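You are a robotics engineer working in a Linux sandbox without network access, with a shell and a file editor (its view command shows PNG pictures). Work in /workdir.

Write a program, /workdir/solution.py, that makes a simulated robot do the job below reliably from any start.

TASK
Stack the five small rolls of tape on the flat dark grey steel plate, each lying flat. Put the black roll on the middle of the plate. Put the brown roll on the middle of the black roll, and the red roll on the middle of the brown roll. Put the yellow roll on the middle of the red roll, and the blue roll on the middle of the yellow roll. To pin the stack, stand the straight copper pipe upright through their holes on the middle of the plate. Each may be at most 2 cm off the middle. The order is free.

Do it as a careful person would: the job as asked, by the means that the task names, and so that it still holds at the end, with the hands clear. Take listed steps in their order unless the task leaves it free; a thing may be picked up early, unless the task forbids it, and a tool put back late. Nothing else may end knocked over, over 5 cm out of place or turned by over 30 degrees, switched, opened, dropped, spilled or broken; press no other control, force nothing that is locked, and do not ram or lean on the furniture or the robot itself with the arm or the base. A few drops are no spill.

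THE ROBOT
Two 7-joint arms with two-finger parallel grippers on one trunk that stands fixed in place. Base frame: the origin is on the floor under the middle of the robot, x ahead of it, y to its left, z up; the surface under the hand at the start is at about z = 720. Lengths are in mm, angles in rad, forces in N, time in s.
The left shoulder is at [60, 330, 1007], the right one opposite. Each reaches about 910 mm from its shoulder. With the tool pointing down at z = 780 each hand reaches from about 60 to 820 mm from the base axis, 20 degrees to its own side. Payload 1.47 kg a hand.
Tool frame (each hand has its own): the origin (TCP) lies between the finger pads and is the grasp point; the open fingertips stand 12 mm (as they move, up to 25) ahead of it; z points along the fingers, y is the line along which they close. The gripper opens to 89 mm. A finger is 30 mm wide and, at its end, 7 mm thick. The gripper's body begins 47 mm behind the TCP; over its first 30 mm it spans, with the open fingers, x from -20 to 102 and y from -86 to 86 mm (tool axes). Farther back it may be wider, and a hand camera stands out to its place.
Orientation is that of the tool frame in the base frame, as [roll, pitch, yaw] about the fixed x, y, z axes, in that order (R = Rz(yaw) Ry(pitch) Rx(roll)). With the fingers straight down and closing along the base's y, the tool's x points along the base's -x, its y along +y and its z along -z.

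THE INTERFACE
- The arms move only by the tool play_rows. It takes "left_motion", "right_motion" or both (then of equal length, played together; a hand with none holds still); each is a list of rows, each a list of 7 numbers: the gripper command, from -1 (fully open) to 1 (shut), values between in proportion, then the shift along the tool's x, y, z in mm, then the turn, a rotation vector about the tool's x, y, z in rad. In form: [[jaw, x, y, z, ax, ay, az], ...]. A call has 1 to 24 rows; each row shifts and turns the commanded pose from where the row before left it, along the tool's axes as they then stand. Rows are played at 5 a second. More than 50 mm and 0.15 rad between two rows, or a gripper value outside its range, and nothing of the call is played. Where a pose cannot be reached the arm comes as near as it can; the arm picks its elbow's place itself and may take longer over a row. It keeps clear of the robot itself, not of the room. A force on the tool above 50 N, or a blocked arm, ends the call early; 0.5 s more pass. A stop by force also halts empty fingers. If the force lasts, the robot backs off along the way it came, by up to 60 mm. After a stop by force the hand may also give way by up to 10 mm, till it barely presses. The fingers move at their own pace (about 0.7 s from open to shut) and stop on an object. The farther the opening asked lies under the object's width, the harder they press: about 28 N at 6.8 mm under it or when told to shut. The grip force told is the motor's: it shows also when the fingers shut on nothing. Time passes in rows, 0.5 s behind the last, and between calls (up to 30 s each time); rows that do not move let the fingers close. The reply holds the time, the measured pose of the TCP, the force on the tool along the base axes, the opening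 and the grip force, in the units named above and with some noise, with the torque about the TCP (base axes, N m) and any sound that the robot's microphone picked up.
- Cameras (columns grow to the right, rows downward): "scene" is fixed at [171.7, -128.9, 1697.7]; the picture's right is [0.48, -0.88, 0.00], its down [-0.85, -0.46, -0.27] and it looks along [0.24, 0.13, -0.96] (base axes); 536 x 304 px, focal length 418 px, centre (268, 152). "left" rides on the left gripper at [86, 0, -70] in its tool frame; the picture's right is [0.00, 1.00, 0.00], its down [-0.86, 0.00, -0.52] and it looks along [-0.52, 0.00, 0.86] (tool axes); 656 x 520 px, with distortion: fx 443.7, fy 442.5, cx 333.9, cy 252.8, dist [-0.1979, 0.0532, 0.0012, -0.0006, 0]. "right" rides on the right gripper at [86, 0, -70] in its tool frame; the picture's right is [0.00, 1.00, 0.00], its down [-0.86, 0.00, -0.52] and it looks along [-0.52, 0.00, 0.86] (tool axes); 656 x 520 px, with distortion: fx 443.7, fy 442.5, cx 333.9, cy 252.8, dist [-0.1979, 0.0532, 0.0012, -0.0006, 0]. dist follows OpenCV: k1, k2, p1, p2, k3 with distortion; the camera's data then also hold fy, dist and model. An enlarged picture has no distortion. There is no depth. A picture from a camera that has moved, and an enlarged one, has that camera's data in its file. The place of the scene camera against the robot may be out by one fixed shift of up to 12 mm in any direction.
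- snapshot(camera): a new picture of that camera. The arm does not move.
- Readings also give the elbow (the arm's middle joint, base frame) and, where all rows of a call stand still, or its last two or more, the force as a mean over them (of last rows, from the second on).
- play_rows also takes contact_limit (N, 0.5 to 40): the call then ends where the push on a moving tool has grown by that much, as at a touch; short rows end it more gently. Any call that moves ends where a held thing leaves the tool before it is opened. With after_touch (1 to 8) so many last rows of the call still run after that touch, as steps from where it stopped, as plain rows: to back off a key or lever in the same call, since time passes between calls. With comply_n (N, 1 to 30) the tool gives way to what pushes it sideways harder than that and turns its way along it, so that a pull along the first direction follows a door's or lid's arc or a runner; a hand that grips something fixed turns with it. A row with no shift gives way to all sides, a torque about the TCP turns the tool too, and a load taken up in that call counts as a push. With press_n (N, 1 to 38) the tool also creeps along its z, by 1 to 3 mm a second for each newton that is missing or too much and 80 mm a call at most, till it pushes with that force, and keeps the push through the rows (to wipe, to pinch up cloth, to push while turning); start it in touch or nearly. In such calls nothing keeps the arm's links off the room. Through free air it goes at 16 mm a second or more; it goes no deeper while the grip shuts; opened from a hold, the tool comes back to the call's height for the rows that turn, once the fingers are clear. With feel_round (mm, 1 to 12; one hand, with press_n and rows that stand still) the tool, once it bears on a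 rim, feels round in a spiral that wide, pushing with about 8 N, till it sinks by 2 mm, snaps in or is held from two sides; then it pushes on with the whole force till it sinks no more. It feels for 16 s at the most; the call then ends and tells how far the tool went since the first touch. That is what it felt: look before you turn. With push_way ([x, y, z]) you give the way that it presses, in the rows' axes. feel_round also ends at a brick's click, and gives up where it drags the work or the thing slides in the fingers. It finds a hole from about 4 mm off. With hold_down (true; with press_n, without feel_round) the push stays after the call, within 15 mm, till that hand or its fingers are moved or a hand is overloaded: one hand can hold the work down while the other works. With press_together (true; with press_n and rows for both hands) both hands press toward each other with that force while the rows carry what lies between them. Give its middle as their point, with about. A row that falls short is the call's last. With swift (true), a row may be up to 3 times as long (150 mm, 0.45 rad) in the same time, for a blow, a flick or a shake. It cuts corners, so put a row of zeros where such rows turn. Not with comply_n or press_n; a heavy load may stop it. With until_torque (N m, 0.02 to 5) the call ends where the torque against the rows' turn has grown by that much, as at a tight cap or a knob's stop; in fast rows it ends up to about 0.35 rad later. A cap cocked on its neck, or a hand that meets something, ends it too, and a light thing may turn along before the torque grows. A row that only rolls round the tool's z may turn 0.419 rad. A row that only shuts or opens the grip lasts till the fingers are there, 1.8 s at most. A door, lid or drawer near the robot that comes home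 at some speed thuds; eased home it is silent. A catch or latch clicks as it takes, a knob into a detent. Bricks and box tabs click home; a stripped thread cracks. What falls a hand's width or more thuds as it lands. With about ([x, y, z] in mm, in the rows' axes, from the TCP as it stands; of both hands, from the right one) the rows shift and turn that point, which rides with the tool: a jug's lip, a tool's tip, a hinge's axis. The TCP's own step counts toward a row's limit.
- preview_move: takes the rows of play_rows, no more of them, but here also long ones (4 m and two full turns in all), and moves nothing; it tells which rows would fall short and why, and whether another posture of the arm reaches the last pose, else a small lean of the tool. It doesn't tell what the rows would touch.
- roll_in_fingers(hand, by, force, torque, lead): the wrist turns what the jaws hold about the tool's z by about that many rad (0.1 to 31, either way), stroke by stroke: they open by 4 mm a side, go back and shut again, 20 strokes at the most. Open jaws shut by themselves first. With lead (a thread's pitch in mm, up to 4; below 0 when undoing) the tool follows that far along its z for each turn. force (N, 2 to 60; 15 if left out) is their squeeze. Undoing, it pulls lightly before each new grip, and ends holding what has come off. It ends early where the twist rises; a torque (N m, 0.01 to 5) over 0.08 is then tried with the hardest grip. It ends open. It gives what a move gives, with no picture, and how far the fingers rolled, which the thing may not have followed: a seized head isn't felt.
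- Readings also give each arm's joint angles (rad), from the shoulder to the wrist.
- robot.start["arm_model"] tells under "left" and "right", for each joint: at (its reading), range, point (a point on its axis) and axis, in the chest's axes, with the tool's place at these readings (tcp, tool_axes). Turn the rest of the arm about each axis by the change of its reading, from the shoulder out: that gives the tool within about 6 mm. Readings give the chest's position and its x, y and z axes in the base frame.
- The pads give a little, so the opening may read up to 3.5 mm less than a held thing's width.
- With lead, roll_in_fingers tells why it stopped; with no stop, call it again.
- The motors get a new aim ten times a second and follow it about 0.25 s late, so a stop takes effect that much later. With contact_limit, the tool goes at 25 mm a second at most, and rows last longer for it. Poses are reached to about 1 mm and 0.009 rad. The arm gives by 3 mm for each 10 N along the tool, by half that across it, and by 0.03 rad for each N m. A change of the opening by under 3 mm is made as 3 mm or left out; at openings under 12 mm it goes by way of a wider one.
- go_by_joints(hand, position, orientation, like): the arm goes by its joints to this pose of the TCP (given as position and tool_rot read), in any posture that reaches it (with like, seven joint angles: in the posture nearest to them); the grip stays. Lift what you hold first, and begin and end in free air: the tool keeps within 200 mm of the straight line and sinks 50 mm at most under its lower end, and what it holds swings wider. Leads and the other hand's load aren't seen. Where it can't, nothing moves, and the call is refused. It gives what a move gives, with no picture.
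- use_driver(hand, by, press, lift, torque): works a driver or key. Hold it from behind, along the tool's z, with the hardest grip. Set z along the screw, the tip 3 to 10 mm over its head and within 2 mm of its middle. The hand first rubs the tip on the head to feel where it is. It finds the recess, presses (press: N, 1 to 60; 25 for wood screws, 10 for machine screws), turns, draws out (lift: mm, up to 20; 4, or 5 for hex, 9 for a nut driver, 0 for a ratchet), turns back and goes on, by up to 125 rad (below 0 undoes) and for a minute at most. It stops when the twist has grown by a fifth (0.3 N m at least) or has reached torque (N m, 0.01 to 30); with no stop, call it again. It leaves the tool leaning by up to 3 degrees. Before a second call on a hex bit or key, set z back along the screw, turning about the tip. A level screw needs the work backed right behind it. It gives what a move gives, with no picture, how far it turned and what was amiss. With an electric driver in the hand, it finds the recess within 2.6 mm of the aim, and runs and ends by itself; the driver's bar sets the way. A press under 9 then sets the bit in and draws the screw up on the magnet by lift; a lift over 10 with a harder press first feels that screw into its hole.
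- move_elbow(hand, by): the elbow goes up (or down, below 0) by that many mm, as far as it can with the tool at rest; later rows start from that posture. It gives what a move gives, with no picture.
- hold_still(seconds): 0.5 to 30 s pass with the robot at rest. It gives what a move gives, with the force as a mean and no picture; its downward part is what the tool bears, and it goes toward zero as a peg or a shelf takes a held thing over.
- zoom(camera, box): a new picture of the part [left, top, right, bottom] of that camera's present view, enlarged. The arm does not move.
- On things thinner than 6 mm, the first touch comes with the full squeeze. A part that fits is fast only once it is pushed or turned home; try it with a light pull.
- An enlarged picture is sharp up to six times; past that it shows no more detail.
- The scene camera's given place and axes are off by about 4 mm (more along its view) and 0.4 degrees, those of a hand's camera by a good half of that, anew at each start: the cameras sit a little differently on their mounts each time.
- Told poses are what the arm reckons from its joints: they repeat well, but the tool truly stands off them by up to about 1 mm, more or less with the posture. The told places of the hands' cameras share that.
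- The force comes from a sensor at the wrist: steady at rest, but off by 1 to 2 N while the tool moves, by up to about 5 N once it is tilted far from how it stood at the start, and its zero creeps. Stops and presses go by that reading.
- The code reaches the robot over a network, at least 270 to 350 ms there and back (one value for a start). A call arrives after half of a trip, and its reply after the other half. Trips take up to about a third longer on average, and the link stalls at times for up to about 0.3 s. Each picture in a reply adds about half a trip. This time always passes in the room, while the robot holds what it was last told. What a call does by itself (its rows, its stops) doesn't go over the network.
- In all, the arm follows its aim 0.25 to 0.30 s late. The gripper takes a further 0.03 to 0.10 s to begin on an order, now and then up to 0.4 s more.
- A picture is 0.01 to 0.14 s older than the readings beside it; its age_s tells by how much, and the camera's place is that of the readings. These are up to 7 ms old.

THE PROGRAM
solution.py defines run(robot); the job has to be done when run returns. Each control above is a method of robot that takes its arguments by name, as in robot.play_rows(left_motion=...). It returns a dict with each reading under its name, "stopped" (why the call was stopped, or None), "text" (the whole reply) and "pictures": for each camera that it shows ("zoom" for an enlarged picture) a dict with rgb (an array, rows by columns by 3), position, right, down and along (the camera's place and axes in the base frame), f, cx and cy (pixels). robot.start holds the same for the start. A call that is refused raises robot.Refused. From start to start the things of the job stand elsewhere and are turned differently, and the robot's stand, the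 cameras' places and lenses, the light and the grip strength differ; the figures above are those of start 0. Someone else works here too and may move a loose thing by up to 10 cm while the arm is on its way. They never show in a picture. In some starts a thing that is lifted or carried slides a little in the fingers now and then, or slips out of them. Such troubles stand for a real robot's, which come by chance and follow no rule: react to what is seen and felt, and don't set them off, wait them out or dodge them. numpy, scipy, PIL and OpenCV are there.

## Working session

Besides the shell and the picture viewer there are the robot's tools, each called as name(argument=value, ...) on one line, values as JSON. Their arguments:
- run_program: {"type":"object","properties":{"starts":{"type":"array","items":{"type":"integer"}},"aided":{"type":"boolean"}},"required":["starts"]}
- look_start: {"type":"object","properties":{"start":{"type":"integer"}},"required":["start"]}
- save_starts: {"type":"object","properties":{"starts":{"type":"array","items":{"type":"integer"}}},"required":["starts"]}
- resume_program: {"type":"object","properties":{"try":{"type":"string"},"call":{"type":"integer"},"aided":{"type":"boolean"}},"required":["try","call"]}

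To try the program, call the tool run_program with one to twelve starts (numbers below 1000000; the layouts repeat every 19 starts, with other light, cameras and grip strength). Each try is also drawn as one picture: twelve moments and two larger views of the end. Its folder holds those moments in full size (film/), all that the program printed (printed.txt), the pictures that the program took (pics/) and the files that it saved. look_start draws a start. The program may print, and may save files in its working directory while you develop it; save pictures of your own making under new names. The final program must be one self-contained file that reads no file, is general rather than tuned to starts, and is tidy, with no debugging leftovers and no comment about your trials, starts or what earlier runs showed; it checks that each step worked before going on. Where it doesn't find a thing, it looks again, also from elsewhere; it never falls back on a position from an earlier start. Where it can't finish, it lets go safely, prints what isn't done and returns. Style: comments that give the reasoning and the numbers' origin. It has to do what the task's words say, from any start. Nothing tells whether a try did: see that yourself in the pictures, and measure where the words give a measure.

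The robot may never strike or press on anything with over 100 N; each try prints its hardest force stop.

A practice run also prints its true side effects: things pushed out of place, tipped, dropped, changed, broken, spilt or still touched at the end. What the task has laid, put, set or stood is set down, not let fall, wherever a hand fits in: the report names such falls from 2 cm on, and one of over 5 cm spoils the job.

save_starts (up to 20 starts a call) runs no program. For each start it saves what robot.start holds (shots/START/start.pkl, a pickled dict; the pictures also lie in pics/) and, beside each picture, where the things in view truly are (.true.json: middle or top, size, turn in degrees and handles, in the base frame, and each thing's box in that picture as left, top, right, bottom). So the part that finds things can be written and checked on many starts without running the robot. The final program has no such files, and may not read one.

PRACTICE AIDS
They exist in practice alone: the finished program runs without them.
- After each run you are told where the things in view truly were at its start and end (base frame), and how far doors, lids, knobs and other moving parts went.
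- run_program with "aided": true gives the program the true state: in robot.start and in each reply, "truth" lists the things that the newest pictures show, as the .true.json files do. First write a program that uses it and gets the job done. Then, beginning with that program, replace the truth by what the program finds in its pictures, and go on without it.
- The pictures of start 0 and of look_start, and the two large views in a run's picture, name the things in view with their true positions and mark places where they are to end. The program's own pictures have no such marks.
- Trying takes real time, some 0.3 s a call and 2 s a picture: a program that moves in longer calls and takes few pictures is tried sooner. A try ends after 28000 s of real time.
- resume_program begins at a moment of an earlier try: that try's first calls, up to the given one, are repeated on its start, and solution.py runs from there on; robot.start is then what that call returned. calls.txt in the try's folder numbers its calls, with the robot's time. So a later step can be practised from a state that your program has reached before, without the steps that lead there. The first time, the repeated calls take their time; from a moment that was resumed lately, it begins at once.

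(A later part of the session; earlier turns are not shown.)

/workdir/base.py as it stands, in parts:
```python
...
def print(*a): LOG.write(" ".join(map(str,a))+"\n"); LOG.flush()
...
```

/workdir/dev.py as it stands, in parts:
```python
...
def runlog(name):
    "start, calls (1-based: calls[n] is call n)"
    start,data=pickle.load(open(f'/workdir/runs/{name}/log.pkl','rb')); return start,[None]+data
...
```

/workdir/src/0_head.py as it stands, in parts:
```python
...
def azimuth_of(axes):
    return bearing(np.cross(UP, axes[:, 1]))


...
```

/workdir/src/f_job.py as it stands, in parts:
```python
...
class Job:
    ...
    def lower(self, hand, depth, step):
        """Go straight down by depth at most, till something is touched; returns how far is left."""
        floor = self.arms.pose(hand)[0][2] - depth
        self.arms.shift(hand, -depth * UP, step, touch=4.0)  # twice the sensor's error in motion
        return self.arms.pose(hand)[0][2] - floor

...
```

```bash
cd /workdir && echo == 3 && grep -n "STOP\|SHORT\| ! \|change_posture\|travel\|let_go\|survey" runs/006_start3/dbg.txt | grep -v "changed by as much" | cut -c1-230 | head -40; echo == 9; awk '/plan_pipe/{p=1} p{print} /let_go/{if(p)exit}' runs/006_start9/dbg.txt | cut -c1-250
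```

```text
== 3
1:   48 survey (0) -> None {black:[394.0, -348.7, 738.2], brown:[707.0, 141.1, 738.2], red:[384.2, -224.2, 738.2], yellow:[619.0, 91.1, 738.2], blue:[468.2, -177.7, 738.2]} {centre:[670.4, -86.3, 732.0], turn:1.64, score:3.87} {ce
3:   82 travel (left, [440.0, 330.1, 1060.0], az0/lean31) -> None j [0.55, -0.84, -0.44, 2.59, -0.55, 0.85, 0.42] elbow 1238
4:   86 travel (right, [394.0, -348.7, 792.1], az-3/lean20) -> None j [-0.05, -0.15, 0.12, 3.0, 0.4, -0.06, -0.28] elbow 1304
9:   97 travel (right, [619.3, -106.7, 844.1], az22/lean20) -> None j [-0.28, 0.52, 0.69, 1.98, -0.68, 0.48, 0.48] elbow 1241
20:  114 travel (right, [440.0, -329.9, 1060.0], az0/lean31) -> None j [-0.48, -0.83, 0.39, 2.6, 0.49, 0.83, -0.38] elbow 1241
21:  119 travel (left, [707.0, 141.1, 792.1], az-26/lean20) -> None j [0.66, 0.77, -0.45, 1.65, 0.72, 0.52, -0.66] elbow 1185
25:  123 travel (left, [751.8, 66.5, 792.9], az-31/lean30) -> None j [0.62, 0.9, -0.32, 1.44, 0.8, 0.4, -0.74] elbow 1149
30:  134 travel (left, [625.0, -55.3, 823.1], az-34/lean30) -> None j [0.97, 0.68, -0.38, 1.76, 0.73, 0.26, -0.52] elbow 1203
42:  154 travel (left, [440.0, 330.1, 1060.0], az0/lean31) -> None j [0.91, -1.0, -0.64, 2.55, -0.85, 1.06, 0.66] elbow 1200
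43:  157 travel (right, [384.2, -224.2, 792.1], az18/lean20) -> None j [0.0, -0.11, 0.56, 2.92, 0.94, -0.03, -0.7] elbow 1303
48:  169 travel (right, [619.4, -107.2, 840.5], az22/lean20) -> None j [1.38, 0.8, -1.13, 1.94, 1.14, 0.72, -0.72] elbow 1195
60:  187 travel (right, [440.0, -329.9, 1060.0], az0/lean31) -> None j [2.23, 1.01, -2.49, 2.55, 0.87, 1.05, -0.66] elbow 1198
61:  192 travel (left, [619.0, 91.1, 792.1], az-23/lean20) -> None j [2.78, -0.74, -2.33, 1.92, -1.04, 0.52, 0.7] elbow 1200
66:  203 travel (left, [625.2, -55.7, 858.7], az-34/lean20) -> None j [3.0, -0.9, -2.1, 1.6, -1.0, 0.8, 0.6] elbow 1164
78:   SHORT call 101 (left hand out of reach, approached as far as the arm can: row 1 (row 1: joint 1 at its end (1 is at the shoulder); short by 10.0 mm and 0.0 rad))
79:   SHORT call 102 (left hand out of reach, approached as far as the arm can: row 1 (row 1: joint 1 at its end (1 is at the shoulder); short by 28.0 mm and 0.0 rad))
80:   STOP call 103 stopped (left hand): the force on the tool passed its limit at 71 N (the re
81:  219 change_posture (left, [440.0, 330.1, 1110.0], az0/lean31) -> False j [2.84, -1.38, -1.43, 1.31, -1.54, 1.34, 0.53] [348.9, 366.1, 1070.1]
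82: ! travel (left, [440.0, 330.1, 1060.0], az0/lean31) -> the left hand didn't get to [ 440.  330. 1060.]: stopped (left hand): the force on the tool passed its limit at 71 N (the readings are from after the stop); the commanded 
83:   STOP call 104 stopped in row 4 (left hand): the force on the tool passed its limit at 50 
84:  224 let_go () -> None
85:   SHORT call 107 (left hand out of reach, approached as far as the arm can: row 2 (row 2: joint 1 at its end (1 is at the shoulder); short by 27.0 mm and 0.0 rad))
86:  230 travel (left, [440.0, 330.1, 1060.0], az0/lean31) -> None j [1.37, -1.35, -0.76, 2.49, -1.19, 1.5, 0.88] elbow 1109
87:  232 change_posture (left, [440.0, 330.1, 1060.0], az0/lean31) -> True j [0.77, -0.92, -0.58, 2.57, -0.74, 0.96, 0.56] [-70.1, 495.0, 1218.0]
88:  238 change_posture (right, [440.0, -329.9, 1060.0], az0/lean31) -> True j [0.77, -0.93, -0.58, 2.57, -0.74, 0.96, 0.57] [-69.9, -495.1, 1218.0]
89:  282 survey (1) -> None {yellow:[671.1, -87.0, 804.8], blue:[468.2, -177.0, 738.2], black:[670.6, -86.2, 750.2], brown:[670.1, -85.8, 768.4], red:[670.4, -86.2, 786.6]} {centre:[670.0, -86.6, 732.0], turn:1.64, score:3.88} {ce
91:  316 travel (left, [440.0, 330.1, 1060.0], az0/lean31) -> None j [2.65, 0.82, -2.74, 2.59, 0.5, 0.82, -0.39] elbow 1242
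92:  320 travel (right, [468.2, -177.0, 792.1], az21/lean20) -> None j [0.2, 0.13, 0.12, 2.66, -0.2, 0.01, 0.16] elbow 1291
97:  329 travel (right, [645.1, -134.8, 876.9], az62/lean20) -> None j [-0.34, 0.53, 0.68, 1.83, -0.12, 0.64, -0.76] elbow 1239
109:  347 change_posture (left, [440.0, 330.1, 1060.0], az0/lean31) -> True j [0.76, -0.93, -0.58, 2.57, -0.74, 0.95, 0.57] [-71.1, 495.1, 1216.9]
110:  354 travel (right, [429.2, 69.7, 841.1], az-180/lean15) -> None j [-0.01, 0.81, 1.0, 1.65, -0.49, 1.22, -2.04] elbow 1189
112:  358 travel (right, [339.1, 70.4, 795.3], az-180/lean-22) -> None j [0.22, 0.42, 0.86, 2.26, -1.13, 0.72, -1.22] elbow 1260
115:  371 travel (right, [654.0, -93.0, 967.9], az22/lean68) -> None j [-0.52, 0.77, 1.22, 2.22, 0.53, -0.86, -1.0] elbow 1205
116:  375 travel (left, [604.2, 82.1, 995.7], az-68/lean77) -> None j [2.04, -1.56, -1.62, 2.17, -1.02, 0.21, -0.58] elbow 1007
== 9
  251 plan_pipe () -> (right, [1.0, 0.0, 0.0], -0.38, az24/lean68, ([587.0, 102.3, 995.7], az-66/lean77))
  260 travel (right, [429.3, 68.0, 841.1], az-180/lean15) -> None j [0.3, 0.59, 0.56, 1.7, -0.12, 1.12, -2.28] elbow 1226
   pic 47 call 126 right
  263 travel (right, [337.7, 69.6, 795.3], az-180/lean-22) -> None j [0.69, 0.29, 0.35, 2.29, -0.91, 0.54, -1.35] elbow 1273
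  266 lower (right, 43.80, 5.00) -> 0.40
  267 take (right, pipe, 22.00, [337.7, 69.6, 750.3], az-180/lean-22, arr) -> True
   STOP call 130 stopped in row 9 (right hand): the held thing left the tool; the commanded 
 ! travel (right, [643.3, -72.2, 968.8], az24/lean68) -> the pipe isn't held as it should be
  278 let_go () -> None
```

View /workdir/runs/006_start3/film.png

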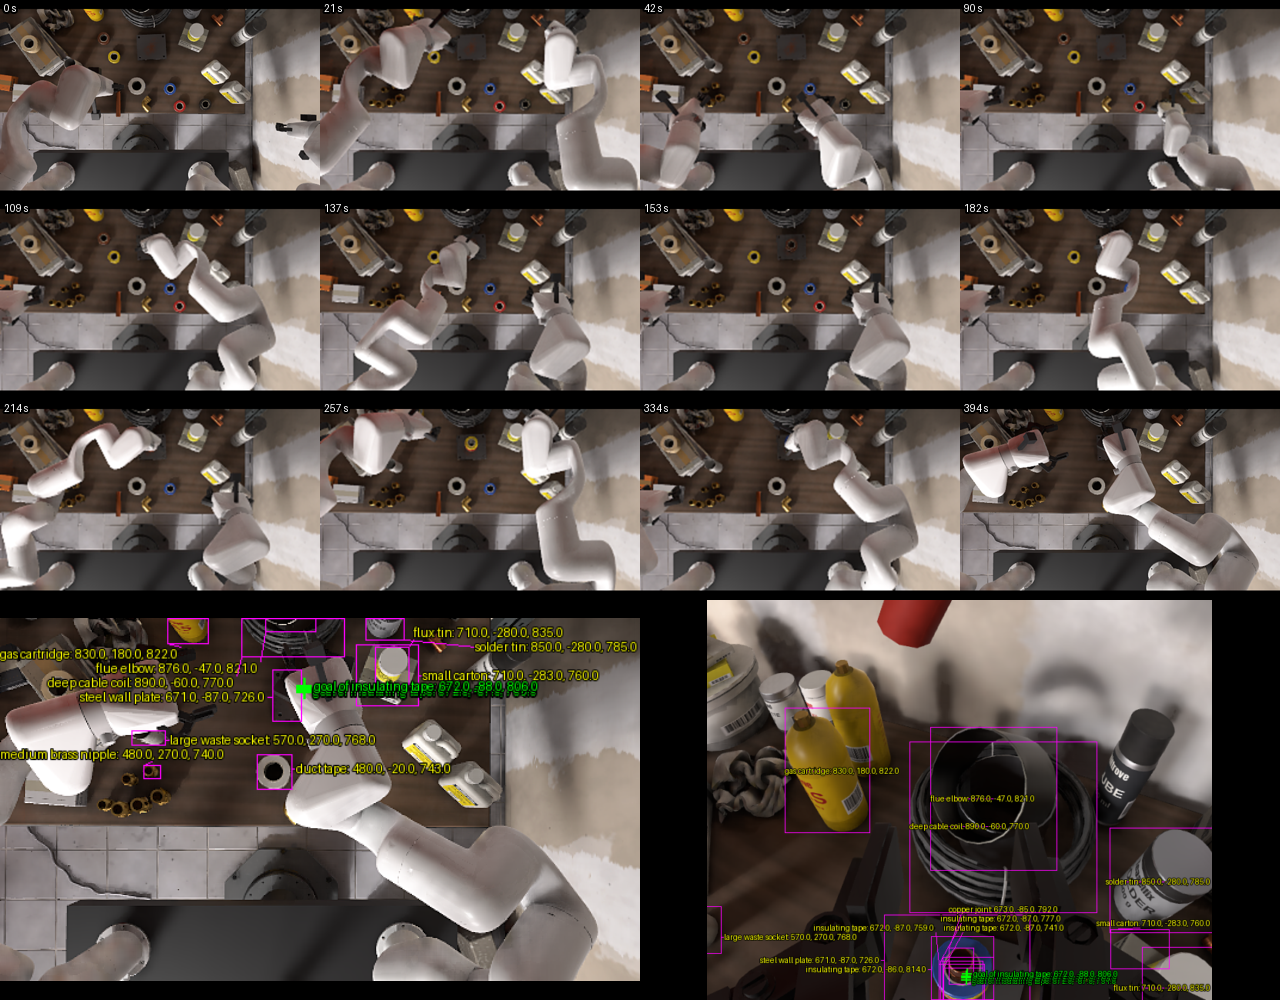

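```bash
cd /workdir && python3 - <<'EOF'
exec(open('dev.py').read())
def show(c,ns,h):
    for n in ns:
        r=c[n][2]
        if h+'_position' in r:
            R=Rot.from_euler('xyz',r[h+'_tool_rot']).as_matrix()
            print(n,c[n][0],r['t'],r[h+'_position'],'az%.0f lean%.0f'%(np.degrees(azimuth_of(R)),np.degrees(np.arcsin(R[2,0]))),r[h+'_joint angles'],'F',r[h+'_contact_force'],'T',r[h+'_wrist_torque'],'w',r[h+'_gripper_width'],r[h+'_grip_force'],[l for l in r['text'].split('\n') if 'sound' in l.lower()])
s,c=runlog('006_start3'); show(c,range(99,108),'left')
s,c=runlog('006_start9'); show(c,range(126,134),'right'); print(np.round(c[130][1]['right_motion'],2)[:12].tolist()); print(c[130][2]['stopped'])
EOF
grep -c "left the tool" runs/00[56]*/dbg.txt; grep -h "measure_held_pipe" runs/006*/dbg.txt | cut -c1-220;  grep -h "measure_held_roll" runs/006*/dbg.txt | awk '$5>1.5' | cut -c1-200
```

```text
99 play_rows 214.1 [670.7, -86.6, 870.0] az-34 lean20 [3.061, -1.421, -1.576, 1.196, -1.607, 1.318, 0.536] F [-0.3, 0.2, -0.1] T [-0.02, -0.04, -0.01] w 75.2 0.0 []
101 play_rows 216.3 [670.7, -86.8, 871.6] az-34 lean20 [3.061, -1.442, -1.541, 1.194, -1.639, 1.342, 0.534] F [0.1, 0.1, -0.2] T [-0.02, 0.01, -0.01] w 75.2 0.0 []
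102 play_rows 217.5 [671.4, -84.7, 883.0] az-34 lean20 [3.063, -1.422, -1.532, 1.187, -1.627, 1.358, 0.536] F [-0.3, 0.1, 0.0] T [-0.01, -0.06, 0.01] w 75.2 0.1 []
103 go_by_joints 219.3 [694.3, -15.0, 951.2] az-31 lean24 [2.838, -1.381, -1.428, 1.312, -1.541, 1.337, 0.529] F [-0.1, 0.0, -1.6] T [0.01, 0.07, 0.08] w 75.2 0.0 []
104 play_rows 221.1 [689.4, -16.6, 991.0] az-32 lean16 [3.021, -1.271, -1.44, 1.007, -1.407, 1.543, 0.391] F [1.8, 0.7, -5.1] T [0.1, 0.45, 0.05] w 75.2 0.0 []
105 play_rows 222.4 [687.7, -19.8, 996.1] az-32 lean17 [3.004, -1.271, -1.429, 1.035, -1.407, 1.525, 0.398] F [-1.4, 0.9, -2.2] T [0.0, -0.03, 0.05] w 88.8 0.0 []
106 play_rows 223.8 [687.7, -19.9, 996.1] az-32 lean17 [3.004, -1.271, -1.429, 1.035, -1.407, 1.525, 0.398] F [-0.8, 1.2, -2.1] T [-0.04, 0.03, 0.03] w 88.8 0.0 []
107 play_rows 225.3 [686.4, -18.2, 1039.4] az-32 lean18 [3.047, -1.114, -1.59, 0.935, -1.199, 1.494, 0.346] F [-2.1, 2.0, 0.5] T [-0.24, -0.28, 0.06] w 88.8 0.1 []
127 play_rows 263.2 [337.0, 69.4, 794.1] az-180 lean-22 [0.689, 0.291, 0.346, 2.293, -0.908, 0.541, -1.346] F [0.1, 0.0, -0.2] T [-0.01, 0.01, 0.02] w 42.0 0.0 []
128 play_rows 265.9 [337.7, 70.3, 750.7] az-180 lean-22 [0.733, 0.414, 0.284, 2.258, -1.065, 0.492, -1.201] F [0.1, -0.3, -0.4] T [0.04, 0.0, 0.04] w 42.0 0.1 []
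129 play_rows 267.4 [337.7, 70.2, 751.0] az-180 lean-22 [0.733, 0.412, 0.284, 2.26, -1.065, 0.492, -1.201] F [-0.1, -0.4, -0.1] T [0.05, -0.1, 0.02] w 22.1 28.5 []
130 play_rows 269.9 [396.2, 41.3, 853.5] az150 lean-5 [0.468, 0.258, 0.408, 2.093, -0.246, 0.81, -1.576] F [-0.1, 0.3, -0.4] T [-0.04, -0.01, 0.01] w 0.0 22.1 []
131 play_rows 271.4 [396.1, 41.3, 853.4] az150 lean-5 [0.469, 0.258, 0.408, 2.093, -0.25, 0.808, -1.574] F [-0.1, 0.0, -0.2] T [0.0, -0.02, 0.01] w 41.5 0.2 []
132 play_rows 273.3 [396.1, 41.2, 908.9] az150 lean-5 [0.452, 0.166, 0.431, 2.033, -0.182, 0.948, -1.628] F [0.0, -0.3, -0.3] T [0.04, 0.0, 0.01] w 41.5 0.0 []
133 play_rows 275.1 [396.3, 40.9, 1060.8] az150 lean-5 [0.442, 0.063, 0.445, 1.71, -0.106, 1.36, -1.705] F [-0.1, -0.1, -0.3] T [0.02, -0.02, 0.01] w 41.5 0.1 []
[[1.0, -10.22, 0.0, -25.29, -0.0, 0.0, -0.0], [1.0, -10.22, 0.0, -25.29, -0.0, 0.0, -0.0], [1.0, 0.0, 0.0, 0.0, 0.0, 0.0, 0.0], [1.0, -17.52, -5.28, -13.17, 0.04, 0.06, 0.09], [1.0, -14.33, -4.11, -5.62, 0.03, 0.06, 0.1], [1.0, -13.71, -2.91, -4.12, 0.02, 0.06, 0.1], [1.0, -13.64, -1.67, -4.7, 0.02, 0.06, 0.1], [1.0, -12.95, -0.41, -2.23, 0.01, 0.06, 0.1], [1.0, -12.55, 0.85, -0.47, 0.01, 0.06, 0.1], [1.0, -12.61, 2.1, -8.63, 0.0, 0.06, 0.1], [1.0, -11.9, 3.33, -5.64, -0.01, 0.06, 0.1], [1.0, -11.26, 4.52, -4.98, -0.01, 0.06, 0.1]]
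stopped in row 9 (right hand): the held thing left the tool; the commanded pose is now the measured one
runs/005_start17/dbg.txt:0
runs/005_start4/dbg.txt:1
runs/005_start9/dbg.txt:1
runs/006_start0/dbg.txt:0
runs/006_start12/dbg.txt:0
runs/006_start17/dbg.txt:0
runs/006_start18/dbg.txt:0
runs/006_start3/dbg.txt:0
runs/006_start9/dbg.txt:1
  262 measure_held_pipe (., 20.00) -> ([597.5, -91.0, 853.5], [0.0, -0.0, -1.0]) ([-43.9, 0.0, 38.1], [-0.92, -0.0, 0.38]) (TRUE, [598.0, -91.0, 913.0], 0)
  293 measure_held_pipe (., 20.00) -> ([603.0, 1.1, 861.1], [0.0, 0.0, -1.0]) ([-35.9, 0.0, 35.6], [-0.92, 0.0, 0.38]) (TRUE, [603.0, 1.0, 915.0], 0)
  308 measure_held_pipe (., 20.00) -> ([603.7, 1.0, 852.6], [0.01, 0.01, -1.0]) ([-36.6, 0.0, 35.5], [-0.92, 0.0, 0.39]) (TRUE, [603.0, 1.0, 907.0], 0)
  322 measure_held_pipe (., 20.00) -> ([603.7, 0.8, 852.7], [-0.0, -0.0, -1.0]) ([-36.8, 0.0, 36.0], [-0.92, -0.0, 0.39]) (TRUE, [604.0, 2.0, 907.0], 1)
  317 measure_held_pipe (., 20.00) -> ([696.5, -42.1, 852.7], [0.0, 0.0, -1.0]) ([-45.3, -0.0, 37.4], [-0.93, 0.0, 0.37]) (TRUE, [697.0, -41.0, 912.0], 1)
  322 measure_held_pipe (., 6.00) -> ([696.4, -42.0, 852.4], [-0.01, -0.0, -1.0]) ([-45.5, -0.0, 37.5], [-0.93, 0.0, 0.37]) (TRUE, [697.0, -41.0, 912.0], 1)
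  325 measure_held_pipe (., 6.00) -> ([697.3, -41.4, 853.0], [0.0, 0.01, -1.0]) ([-45.3, 0.0, 37.1], [-0.93, -0.0, 0.37]) (TRUE, [698.0, -41.0, 912.0], 1)
  277 measure_held_pipe (., 20.00) -> ([668.2, -25.5, 854.0], [0.02, 0.02, -1.0]) ([-44.6, 0.0, 39.3], [-0.91, 0.0, 0.41]) (TRUE, [668.0, -26.0, 913.0], 2)
  280 measure_held_pipe (., 6.00) -> ([666.3, -27.0, 853.1], [0.0, -0.0, -1.0]) ([-44.5, 0.0, 39.5], [-0.91, 0.0, 0.41]) (TRUE, [667.0, -27.0, 913.0], 0)
  377 measure_held_pipe (., 20.00) -> ([671.3, -86.2, 854.1], [-0.0, -0.0, -1.0]) ([-42.6, -0.0, 38.0], [-0.93, 0.0, 0.38]) (TRUE, [671.0, -86.0, 914.0], 0)
  176 measure_held_roll (.) -> 1.54 mid [-4.5, 0.7, 9.4] tilt 1.03 world [554.3, -26.5, 821.8] (TRUE, [554.0, -25.0, 823.0], 0) w 57.50
  205 measure_held_roll (.) -> 2.28 mid [-5.4, 0.9, 10.3] tilt 0.65 world [556.4, 30.9, 838.6] (TRUE, [556.0, 32.0, 840.0], 0) w 57.50
  107 measure_held_roll (.) -> 1.57 mid [-2.3, -0.4, 7.4] tilt 1.22 world [645.6, -62.8, 827.4] (TRUE, [646.0, -63.0, 826.0], 0) w 57.30
  101 measure_held_roll (.) -> 5.02 mid [-2.1, 1.0, 13.7] tilt 3.96 world [619.2, -52.2, 820.3] (TRUE, [619.0, -51.0, 820.0], 3) w 57.60
  136 measure_held_roll (.) -> 3.79 mid [-3.1, 0.4, 11.5] tilt 1.17 world [617.4, -50.8, 802.0] (TRUE, [618.0, -50.0, 802.0], 1) w 57.60
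  166 measure_held_roll (.) -> 1.52 mid [-4.2, 0.6, 8.8] tilt 1.40 world [616.2, -51.6, 822.7] (TRUE, [617.0, -51.0, 824.0], 0) w 57.20
  196 measure_held_roll (.) -> 1.84 mid [-1.7, 1.1, 7.5] tilt 0.48 world [620.6, 1.0, 841.9] (TRUE, [621.0, 2.0, 840.0], 0) w 57.60
  201 measure_held_roll (.) -> 2.17 mid [-3.9, 0.7, 7.4] tilt 0.41 world [664.5, -25.6, 799.9] (TRUE, [665.0, -25.0, 799.0], 0) w 57.20
   97 measure_held_roll (.) -> 2.09 mid [-2.4, -1.1, 9.7] tilt 1.19 world [620.4, -105.6, 824.0] (TRUE, [621.0, -107.0, 824.0], 0) w 57.50
   97 measure_held_roll (.) -> 3.62 mid [-5.8, 0.3, 10.9] tilt 4.57 world [657.6, -63.0, 742.8] (TRUE, [660.0, -62.0, 743.0], 5) w 56.40
  207 measure_held_roll (.) -> 1.59 mid [-4.0, 0.2, 8.0] tilt 1.11 world [612.8, -32.9, 840.1] (TRUE, [614.0, -32.0, 840.0], 0) w 57.10
  240 measure_held_roll (.) -> 1.58 mid [-3.1, 1.1, 9.0] tilt 1.52 world [607.7, -86.4, 857.8] (TRUE, [607.0, -86.0, 857.0], 1) w 58.00
```

View /workdir/runs/006_start9/film.png

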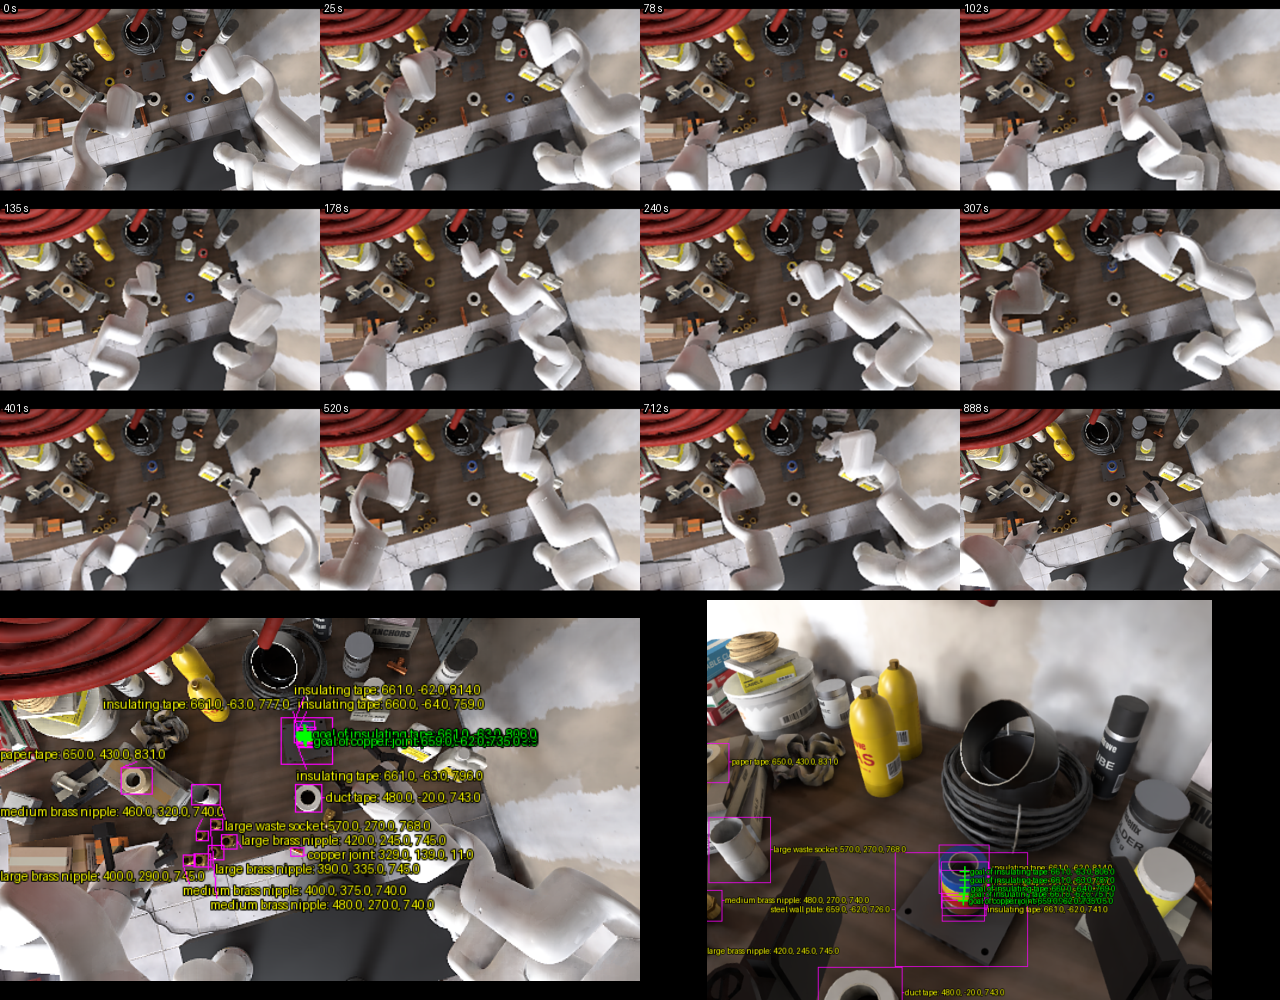

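```bash
cd /workdir && wc -l src/* && cat src/0_head.py src/a_cam.py src/b_map.py
```

```text
  161 src/0_head.py
  106 src/a_cam.py
  154 src/b_map.py
  344 src/c_find.py
  143 src/d_arms.py
  147 src/e_bench.py
  540 src/f_job.py
 1595 total
"""Stack five rolls of tape on the steel plate and pin them with the copper pipe.

Both hand cameras first survey the bench from above. Those pictures give the places of the things,
the cameras' own mounting errors and a height map of the clutter, against which every grasp and
every path is checked. Each roll is looked at again just before it is taken, measured in the
fingers, set down by touch and measured once more. The pipe goes in last: one hand takes it by an
end and turns it upright while the other hand's camera lines it up with the hole from the side.
After any setback the program puts down what it holds, surveys again and goes on from what it sees.

Lengths are in mm and angles in rad, in the base frame unless said otherwise.
"""
import itertools

import cv2
import numpy as np
from scipy import ndimage
from scipy.optimize import least_squares
from scipy.spatial.transform import Rotation as Rot

HANDS = ("left", "right")
ORDER = ("black", "brown", "red", "yellow", "blue")
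UP = np.array([0.0, 0.0, 1.0])

# The bench top's height, and the sizes of the things of the job.
TABLE = 720.0
ROLL_RADIUS, ROLL_HEIGHT = 29.0, 18.2
CORE_RADIUS = 17.8  # outer edge of a roll's white core, whose wall is 2 mm thick
PLATE_SIZE, PLATE_HEIGHT = np.array([140.0, 120.0]), 12.0
PLATE_HOLES = np.array([58.0, 48.0])  # screw holes, from the plate's middle
PIPE_RADIUS, PIPE_LENGTH = 11.0, 120.0

# The tapes' hues, as log(red / green) and log(blue / green).
HUES = {"black": (0.05, -0.03), "brown": (0.47, -0.25), "red": (1.1, -0.1),
        "yellow": (0.17, -1.45), "blue": (-0.42, 0.58)}

# The hand camera in tool axes; its columns are the picture's right, its down and its view.
CAMERA_AT = np.array([86.0, 0.0, -70.0])
CAMERA_AXES = np.array([[0.0, -0.8563, -0.5165], [1.0, 0.0, 0.0], [0.0, -0.5165, 0.8563]])
LOOK_DOWN = np.radians(31)  # the tool's lean at which that camera looks straight down
FULL_OPENING = 89.0
ROLL_OPENING, PIPE_OPENING = 75.0, 42.0  # 8 to 10 mm to spare on either side


class Setback(Exception):
    """A step didn't work, or the bench isn't as it was believed to be."""


# ---------------------------------------------------------------------------------------- geometry

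def unit(vector):
    return np.asarray(vector, float) / np.linalg.norm(vector)


def heading(angle):
    return np.array([np.cos(angle), np.sin(angle), 0.0])


def bearing(vector):
    return float(np.arctan2(vector[1], vector[0]))


def wrap(angle):
    return (angle + np.pi) % (2 * np.pi) - np.pi


def level(vector):
    return np.array([vector[0], vector[1], 0.0])


def apart(one, other):
    """Distance as seen from above."""
    return float(np.hypot(one[0] - other[0], one[1] - other[1]))


def gap(points, others):
    return float(np.linalg.norm(points[:, None] - others, axis=2).min())


def angle_between(one, other):
    return float(np.arctan2(np.linalg.norm(np.cross(one, other)), one @ other))


def turn_onto(vector, goal):
    """The smallest rotation that brings one unit vector onto another."""
    return Rot.align_vectors([goal], [vector])[0].as_matrix()


def across(axis):
    """Two unit vectors square to an axis and to each other."""
    first = unit(np.cross([0.0, 1.0, 0.0] if abs(axis[1]) < 0.9 else [1.0, 0.0, 0.0], axis))
    return first, np.cross(axis, first)


def circle_points(centre, axis, radii, count):
    """Points on circles round an axis, indexed by angle and by radius."""
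    first, second = across(axis)
    angles = np.arange(count) * 2 * np.pi / count
    spokes = np.cos(angles)[:, None] * first + np.sin(angles)[:, None] * second
    return centre + spokes[:, None] * np.asarray(radii, float)[None, :, None]


def rod_points(start, end, radius, step=8.0):
    """Points on the skin of a cylinder."""
    ring = circle_points(np.zeros(3), unit(end - start), [radius], int(2 * np.pi * radius / step) + 4)[:, 0]
    return (np.linspace(start, end, int(np.linalg.norm(end - start) / step) + 2)[:, None] + ring).reshape(-1, 3)


def box_points(low, high, step=7.0):
    """Points on the skin of a box."""
    grid = np.stack(np.meshgrid(*[np.linspace(a, b, int((b - a) / step) + 2) for a, b in zip(low, high)]), -1)
    grid = grid.reshape(-1, 3)
    return grid[(np.isclose(grid, low) | np.isclose(grid, high)).any(1)]


def tool_axes(azimuth, lean):
    """Fingers down with the camera's side toward azimuth, then tipped by lean toward that side.

    The fingers close along a level line at any lean, so leaning gains reach without tilting
    what they take."""
    z = heading(azimuth) * np.sin(lean) - UP * np.cos(lean)
    x = heading(azimuth) * np.cos(lean) + UP * np.sin(lean)
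    return np.column_stack([x, np.cross(z, x), z])


def azimuth_of(axes):
    return bearing(np.cross(UP, axes[:, 1]))


def tip_reach(width):
    """How far the fingertips stand ahead of the TCP; the linkage carries them forward as it shuts."""
    return float(np.interp(width, [0, 22, 40, 58, 71, 80, 89], [24.5, 25, 24, 21.3, 18.3, 15.5, 12]))


def pad_drop(width, lean):
    """How far the lowest corner of the 30 mm wide pads hangs under the TCP."""
    return tip_reach(width) * np.cos(lean) + 15 * abs(np.sin(lean))


def finger_boxes(width):
    """Boxes (low corner, high corner) in tool axes round the pads, the fingers and their links."""
    tip, half = tip_reach(width), width / 2
    parts = [((-15, half, tip - 40), (15, half + 8, tip)),
             ((-8, half, tip - 40), (8, half + 14, tip - 9)),
             ((-14, half - 1, tip - 52), (14, half + 17, tip - 38)),
             ((-14, min(half, 12 + half / 2), -48), (14, half + 15, tip - 45)),
             ((-8, half + 8, tip - 85), (8, half / 1.2 + 50, tip - 52))]
    boxes = []
    for low, high in parts:
        boxes.append((np.array(low, float), np.array(high, float)))
        boxes.append((np.array([low[0], -high[1], low[2]], float), np.array([high[0], -low[1], high[2]], float)))
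    return boxes


def hand_points(width):
    """The hand's skin in tool axes, as measured in pictures that one hand took of the other."""
    boxes = finger_boxes(width) + [((-24, -52, -80), (34, 52, -47)), ((-38, -52, -150), (38, 52, -80)),
                                   ((-57, -35, -118), (-30, 35, -78))]
    camera = box_points((-15, -14, -27), (15, 14, 0)) @ CAMERA_AXES.T + CAMERA_AT
    stalk = rod_points(np.array([38.0, 0, -118]), np.array([86.0, 0, -88]), 7)
    wrist = rod_points(np.array([0.0, 0, -150]), np.array([0.0, 0, -280]), 48, 14)
    return np.concatenate([box_points(low, high) for low, high in boxes] + [camera, stalk, wrist])
# ---------------------------------------------------------------------------------------- pictures

class View:
    """One picture with its camera: projects base-frame points to pixels and back."""

    def __init__(self, picture, hand=None):
        self.rgb = np.ascontiguousarray(picture["rgb"][:, :, :3])
        self.hand = hand
        self.told_position = np.array(picture["position"], float)
        axes = np.column_stack([picture["right"], picture["down"], picture["along"]])
        self.told_axes = Rot.from_matrix(axes).as_matrix()
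        self.position, self.axes = self.told_position, self.told_axes
        self.told_focal = np.array([picture["f"], picture.get("fy", picture["f"])], float)
        self.focal, self.bloom = self.told_focal, 0.0
        # The told centre counts from the picture's corner, OpenCV from the first pixel's middle.
        self.centre = np.array([picture["cx"], picture["cy"]], float) - 0.5
        self.dist = np.array(picture.get("dist", np.zeros(5)), float)
        self.image = self.rgb.astype(np.float32)
        self.free = np.ones(self.rgb.shape[:2], np.uint8)

    def correct(self, error):
        """Apply the camera's errors: shift (mm) and turn (rad) in its own axes, the share by which
        its focal length is off, and by how many pixels a white edge blooms outward."""
        self.position = self.told_position + self.told_axes @ error[:3]
        self.axes = self.told_axes @ Rot.from_rotvec(error[3:6]).as_matrix()
        self.focal, self.bloom = self.told_focal * (1 + error[6]), error[7]

    def pixels(self, local):
        """Pixels of points given in the camera's axes; far off the picture for those behind it."""
        depth = np.maximum(local[..., 2], 1e-3)
        x, y = np.clip(local[..., 0] / depth, -3, 3), np.clip(local[..., 1] / depth, -3, 3)
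        k1, k2, p1, p2, k3 = self.dist
        r2 = x * x + y * y
        gain = 1 + r2 * (k1 + r2 * (k2 + r2 * k3))
        gain = np.where(r2 > 1.6, 2.0, gain)  # beyond the corners the lens model may fold back
        u = x * gain + 2 * p1 * x * y + p2 * (r2 + 2 * x * x)
        v = y * gain + p1 * (r2 + 2 * y * y) + 2 * p2 * x * y
        return np.stack([u, v], -1) * self.focal + self.centre

    def project(self, points):
        return self.pixels((np.asarray(points, float) - self.position) @ self.axes)

    def local_rays(self, pixels):
        """Rays through these pixels, in the camera's axes."""
        matrix = np.array([[self.focal[0], 0, self.centre[0]], [0, self.focal[1], self.centre[1]], [0, 0, 1]])
        flat = cv2.undistortPointsIter(np.asarray(pixels, float).reshape(-1, 1, 2), matrix, self.dist, None, None,
                                       (cv2.TERM_CRITERIA_COUNT, 20, 0))[:, 0]
        return np.column_stack([flat, np.ones(len(flat))])

    def sample(self, pixels):
        """Colours at a 2-D array of pixels, and whether each shows the room (not a finger)."""
        where = np.ascontiguousarray(pixels, np.float32)
        colours = cv2.remap(self.image, where, None, cv2.INTER_LINEAR, borderMode=cv2.BORDER_REPLICATE)
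        return colours, cv2.remap(self.free, where, None, cv2.INTER_NEAREST) > 0

    def mask_fingers(self, width):
        """Blank out the hand's own fingers and their links at this opening."""
        for low, high in finger_boxes(width):
            corners = np.array(list(itertools.product(*zip(low - 2, high + 2))))
            edges = np.concatenate([np.linspace(a, b, 6) for a in corners for b in corners])
            outline = self.pixels((edges - CAMERA_AT) @ CAMERA_AXES)
            cv2.fillConvexPoly(self.free, cv2.convexHull(np.clip(outline, -2000, 2000).astype(np.int32)), 0)


class Calibration:
    """Each hand camera's errors, from rolls that were seen from several sides and distances."""

    # What is to be expected of the errors: shift, turn, focal length and bloom.
    SPREAD = np.array([2.5, 2.5, 2.5, 0.005, 0.005, 0.005, 0.01, 0.5])

    def __init__(self):
        self.error = {hand: np.zeros(8) for hand in HANDS}
        self.sightings = []

    def add(self, ring, mark, z):
        """Note a sight of a ring at height z. Sights with the same mark are of the same, unmoved roll."""
        view = ring["view"]
        rim = view.project(circle_points(ring["centre"], ring["axis"], [ring["radius"]], 4)[:, 0])
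        rays = view.local_rays(rim)
        rays[:, :2] *= view.focal / view.told_focal
        self.sightings.append((HANDS.index(view.hand), mark, z, view.told_position, view.told_axes, rays,
                               view.told_focal[0]))

    def solve(self):
        if not self.sightings:
            return
        side, marks, z, position, axes, rays, focal = (np.array(column) for column in zip(*self.sightings))
        marks = np.unique(marks, return_inverse=True)[1]

        def misfit(scaled):
            error = (scaled.reshape(2, 8) * self.SPREAD)[side]
            eye = position + np.einsum("nij,nj->ni", axes, error[:, :3])
            local = rays.copy()
            local[..., :2] /= 1 + error[:, 6, None, None]
            way = np.einsum("nij,nkj->nki", axes @ Rot.from_rotvec(error[:, 3:6]).as_matrix(), local)
            rim = eye[:, None] + way * ((z - eye[:, 2])[:, None] / way[..., 2])[..., None]
            centre = rim.mean(1)
            pixel = np.linalg.norm(centre - eye, axis=1) / focal
            size = np.linalg.norm(rim - centre[:, None], axis=2).mean(1) - CORE_RADIUS - error[:, 7] * pixel
            off = [(c - (np.bincount(marks, c) / np.bincount(marks))[marks]) for c in centre[:, :2].T]
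            # The told poses scatter by about 0.4 mm, an edge's place by a fifth of a pixel.
            return np.concatenate([off[0] / 0.4, off[1] / 0.4, size / (0.05 + 0.2 * pixel), scaled])

        start = np.concatenate([self.error[hand] / self.SPREAD for hand in HANDS])
        fit = least_squares(misfit, start, loss="soft_l1", f_scale=2.0)
        self.error = dict(zip(HANDS, fit.x.reshape(2, 8) * self.SPREAD))
# ------------------------------------------------------------------------------- what is in the way

def sweep_heights(reference, others):
    """Points on the surfaces that a downward view shows, by plane-sweep stereo with its neighbours."""
    rows, columns, focal = 176, 232, 140.0  # about 3 mm a pixel on the bench: enough for clearances
    v, u = np.mgrid[:rows, :columns]
    local = np.stack([(u - columns / 2) / focal, (v - rows / 2) / focal, np.ones(u.shape)], -1)
    rays = local @ reference.axes.T
    rays /= -rays[..., 2:]
    # Even steps of inverse distance are even steps of parallax; a few planes lie under the bench
    # top and one on the floor, so that what is beside the bench has somewhere to match.
    above = reference.position[2]
    heights = above - 1 / np.linspace(1 / above, 1 / (above - TABLE - 275), 84)

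    def prepared(view):
        # The logarithm makes dark wood and white bottles count alike.
        logs = np.log(cv2.GaussianBlur(view.image, (0, 0), 1.3) + 12)
        return np.dstack([logs, cv2.erode(view.free, np.ones((7, 7), np.uint8)).astype(np.float32)])

    def warp(image, pixels):
        out = cv2.remap(image, pixels.astype(np.float32), None, cv2.INTER_LINEAR)
        return out[..., :3], out[..., 3] > 0.99

    def detail(logs):
        grey = logs.mean(2)
        fine = grey - cv2.blur(grey, (5, 5))
        return fine, cv2.blur(fine * fine, (5, 5))

    base, seen = warp(prepared(reference), reference.pixels(local))
    base_fine, base_power = detail(base)
    cost = np.zeros((len(others), rows, columns, len(heights)), np.float32)
    for i, other in enumerate(others):
        image = prepared(other)
        for k, z in enumerate(heights):
            colours, valid = warp(image, other.project(reference.position + rays * (above - z)))
            fine, power = detail(colours)
            # The added floor keeps grain in blank patches from counting as texture.
            unlike = cv2.blur((fine - base_fine) ** 2, (5, 5)) / (power + base_power + 0.0006)
            off_colour = np.minimum(np.abs(colours - base).mean(2) / 0.35, 1)
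            valid = cv2.erode(valid.astype(np.uint8), np.ones((3, 3), np.uint8)) > 0
            cost[i, :, :, k] = np.where(valid, np.minimum(unlike, 1) + off_colour, np.nan)
    known = np.isfinite(cost)
    count = known.sum(0)
    # Half the mean and half the best neighbour: one neighbour may have the point hidden.
    volume = 0.5 * np.where(known, cost, 0).sum(0) / np.maximum(count, 1) + 0.5 * np.where(known, cost, 2).min(0)
    volume = np.where(count > 0, volume, 0.6).astype(np.float32)
    volume[~seen] = 0

    total = np.zeros_like(volume)
    for costs, sums in ((volume, total), (volume.transpose(1, 0, 2), total.transpose(1, 0, 2))):
        for order in (range(len(costs)), range(len(costs) - 1, -1, -1)):
            path = np.zeros_like(costs[0])
            for i in order:  # semi-global matching: small steps in height are cheap, jumps dear
                best = np.minimum(path, 2.5)
                best[:, 1:] = np.minimum(best[:, 1:], path[:, :-1] + 0.25)
                best[:, :-1] = np.minimum(best[:, :-1], path[:, 1:] + 0.25)
                path = costs[i] + best
                path -= path.min(1, keepdims=True)
                sums[i] += path
    index = np.clip(total.argmin(2), 1, len(heights) - 2)
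    before, at, after = (np.take_along_axis(total, index[..., None] + d, 2)[..., 0] for d in (-1, 0, 1))
    fraction = np.clip(0.5 * (before - after) / np.maximum(before + after - 2 * at, 1e-6), -0.5, 0.5)
    z = np.interp(index + fraction, np.arange(len(heights)), heights)
    good = seen & (np.take_along_axis(count, index[..., None], 2)[..., 0] > 0)
    return dict(view=reference, focal=focal, good=good, drop=above - z,
                points=reference.position + rays * (above - z)[..., None])


def compare_depth(sweep, points):
    """For each point: whether this sweep confirms it, and whether it sees clean through it."""
    view, (rows, columns) = sweep["view"], sweep["good"].shape
    local = (points - view.position) @ view.axes
    u = np.round(local[:, 0] / local[:, 2] * sweep["focal"] + columns / 2).astype(int)
    v = np.round(local[:, 1] / local[:, 2] * sweep["focal"] + rows / 2).astype(int)
    inside = (u >= 0) & (u < columns) & (v >= 0) & (v < rows)
    u, v = np.clip(u, 0, columns - 1), np.clip(v, 0, rows - 1)
    inside &= sweep["good"][v, u]
    drop = view.position[2] - points[:, 2]
    slack = 3 + drop * drop / 20000  # about one plane of the sweep
    nearest = ndimage.minimum_filter(np.where(sweep["good"], sweep["drop"], 0), 3)
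    return inside & (np.abs(sweep["drop"][v, u] - drop) < slack), inside & (nearest[v, u] > drop + 2 * slack)


CELL = 4.0
GRID = np.stack(np.meshgrid(np.arange(0, 1120, CELL), np.arange(-800, 800, CELL), indexing="ij"), -1)
LOW = TABLE + 22  # the stereo can't tell anything lower than this from the bench top
OWN_SPACE = 340.0  # up to this x the arms themselves stand, so what isn't seen there is air


def cells(points):
    index = np.floor((points[..., :2] - GRID[0, 0]) / CELL + 0.5).astype(int)
    return np.clip(index[..., 0], 0, GRID.shape[0] - 1), np.clip(index[..., 1], 0, GRID.shape[1] - 1)


def height_map(sweeps):
    """The height of the clutter in every grid cell; 0 where there is none."""
    kept = []
    for sweep in sweeps:
        points = sweep["points"][sweep["good"]]
        points = points[points[:, 2] > TABLE - 30]
        verdicts = [compare_depth(other, points) for other in sweeps if other is not sweep]
        agree, through = np.sum(verdicts, 0)
        kept.append(points[(agree >= 1) & (agree >= through)])
    points = np.concatenate(kept)
    i, j = cells(points)
    order = np.lexsort((-points[:, 2], i * GRID.shape[1] + j))
    i, j, z = i[order], j[order], points[order, 2]
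    # A cell takes its second highest point, and no more than five cells near it reach,
    # so that lone mismatches don't count.
    twice = (i[1:] == i[:-1]) & (j[1:] == j[:-1])
    height = np.zeros(GRID.shape[:2])
    np.maximum.at(height, (i[1:][twice], j[1:][twice]), z[1:][twice])
    height = np.minimum(height, ndimage.rank_filter(height, -5, size=5))

    # A tall thing may go on behind itself, and anything may stand where the sweeps found nothing.
    # There, everything counts as filled up to the lowest height that some sweep saw clean through.
    doubtful = (height > TABLE + 60) | ((height == 0) & (GRID[..., 0] > OWN_SPACE))
    places = GRID[doubtful]
    ceiling = np.full(len(places), TABLE + 270)
    for z in np.arange(TABLE + 255, TABLE, -15):
        column = np.column_stack([places, np.full(len(places), z)])
        ceiling[np.any([compare_depth(sweep, column)[1] for sweep in sweeps], 0)] = z
    filled = height.copy()
    filled[doubtful] = np.maximum(height[doubtful], ceiling - 35)  # less the slack of seeing through
    # Slivers of doubt, as along the bench's edge, are too thin to hide a thing.
    height = np.maximum(height, ndimage.grey_opening(filled, size=7))
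    return np.where(height > LOW, height, 0)


class Obstacles:
    """A height map grown by several margins, to tell how near a set of points comes to anything."""

    MARGINS = (0, 3, 6, 10, 15, 22)

    def __init__(self, height):
        self.grown = []
        for margin in self.MARGINS:
            span = int(np.ceil(margin / CELL))
            out = np.hypot(*np.mgrid[-span:span + 1, -span:span + 1]) * CELL
            ball = np.sqrt(np.maximum(margin ** 2 - out ** 2, 0))
            self.grown.append(ndimage.grey_dilation(height, footprint=out <= margin + 1, structure=ball))

    def clearance(self, points):
        """The widest margin that the points keep; below 0, how deep they reach into something."""
        where = cells(points)
        for margin, grown in zip(self.MARGINS[::-1], self.grown[::-1]):
            depth = (grown[where] - points[:, 2]).max()
            if depth <= 0:
                return margin
        return -depth

    def lift_needed(self, points):
        """By how much the points must rise (or may sink) to pass over everything with the widest margin."""
        return float((np.maximum(self.grown[-1][cells(points)], LOW + 15) - points[:, 2]).max())
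```

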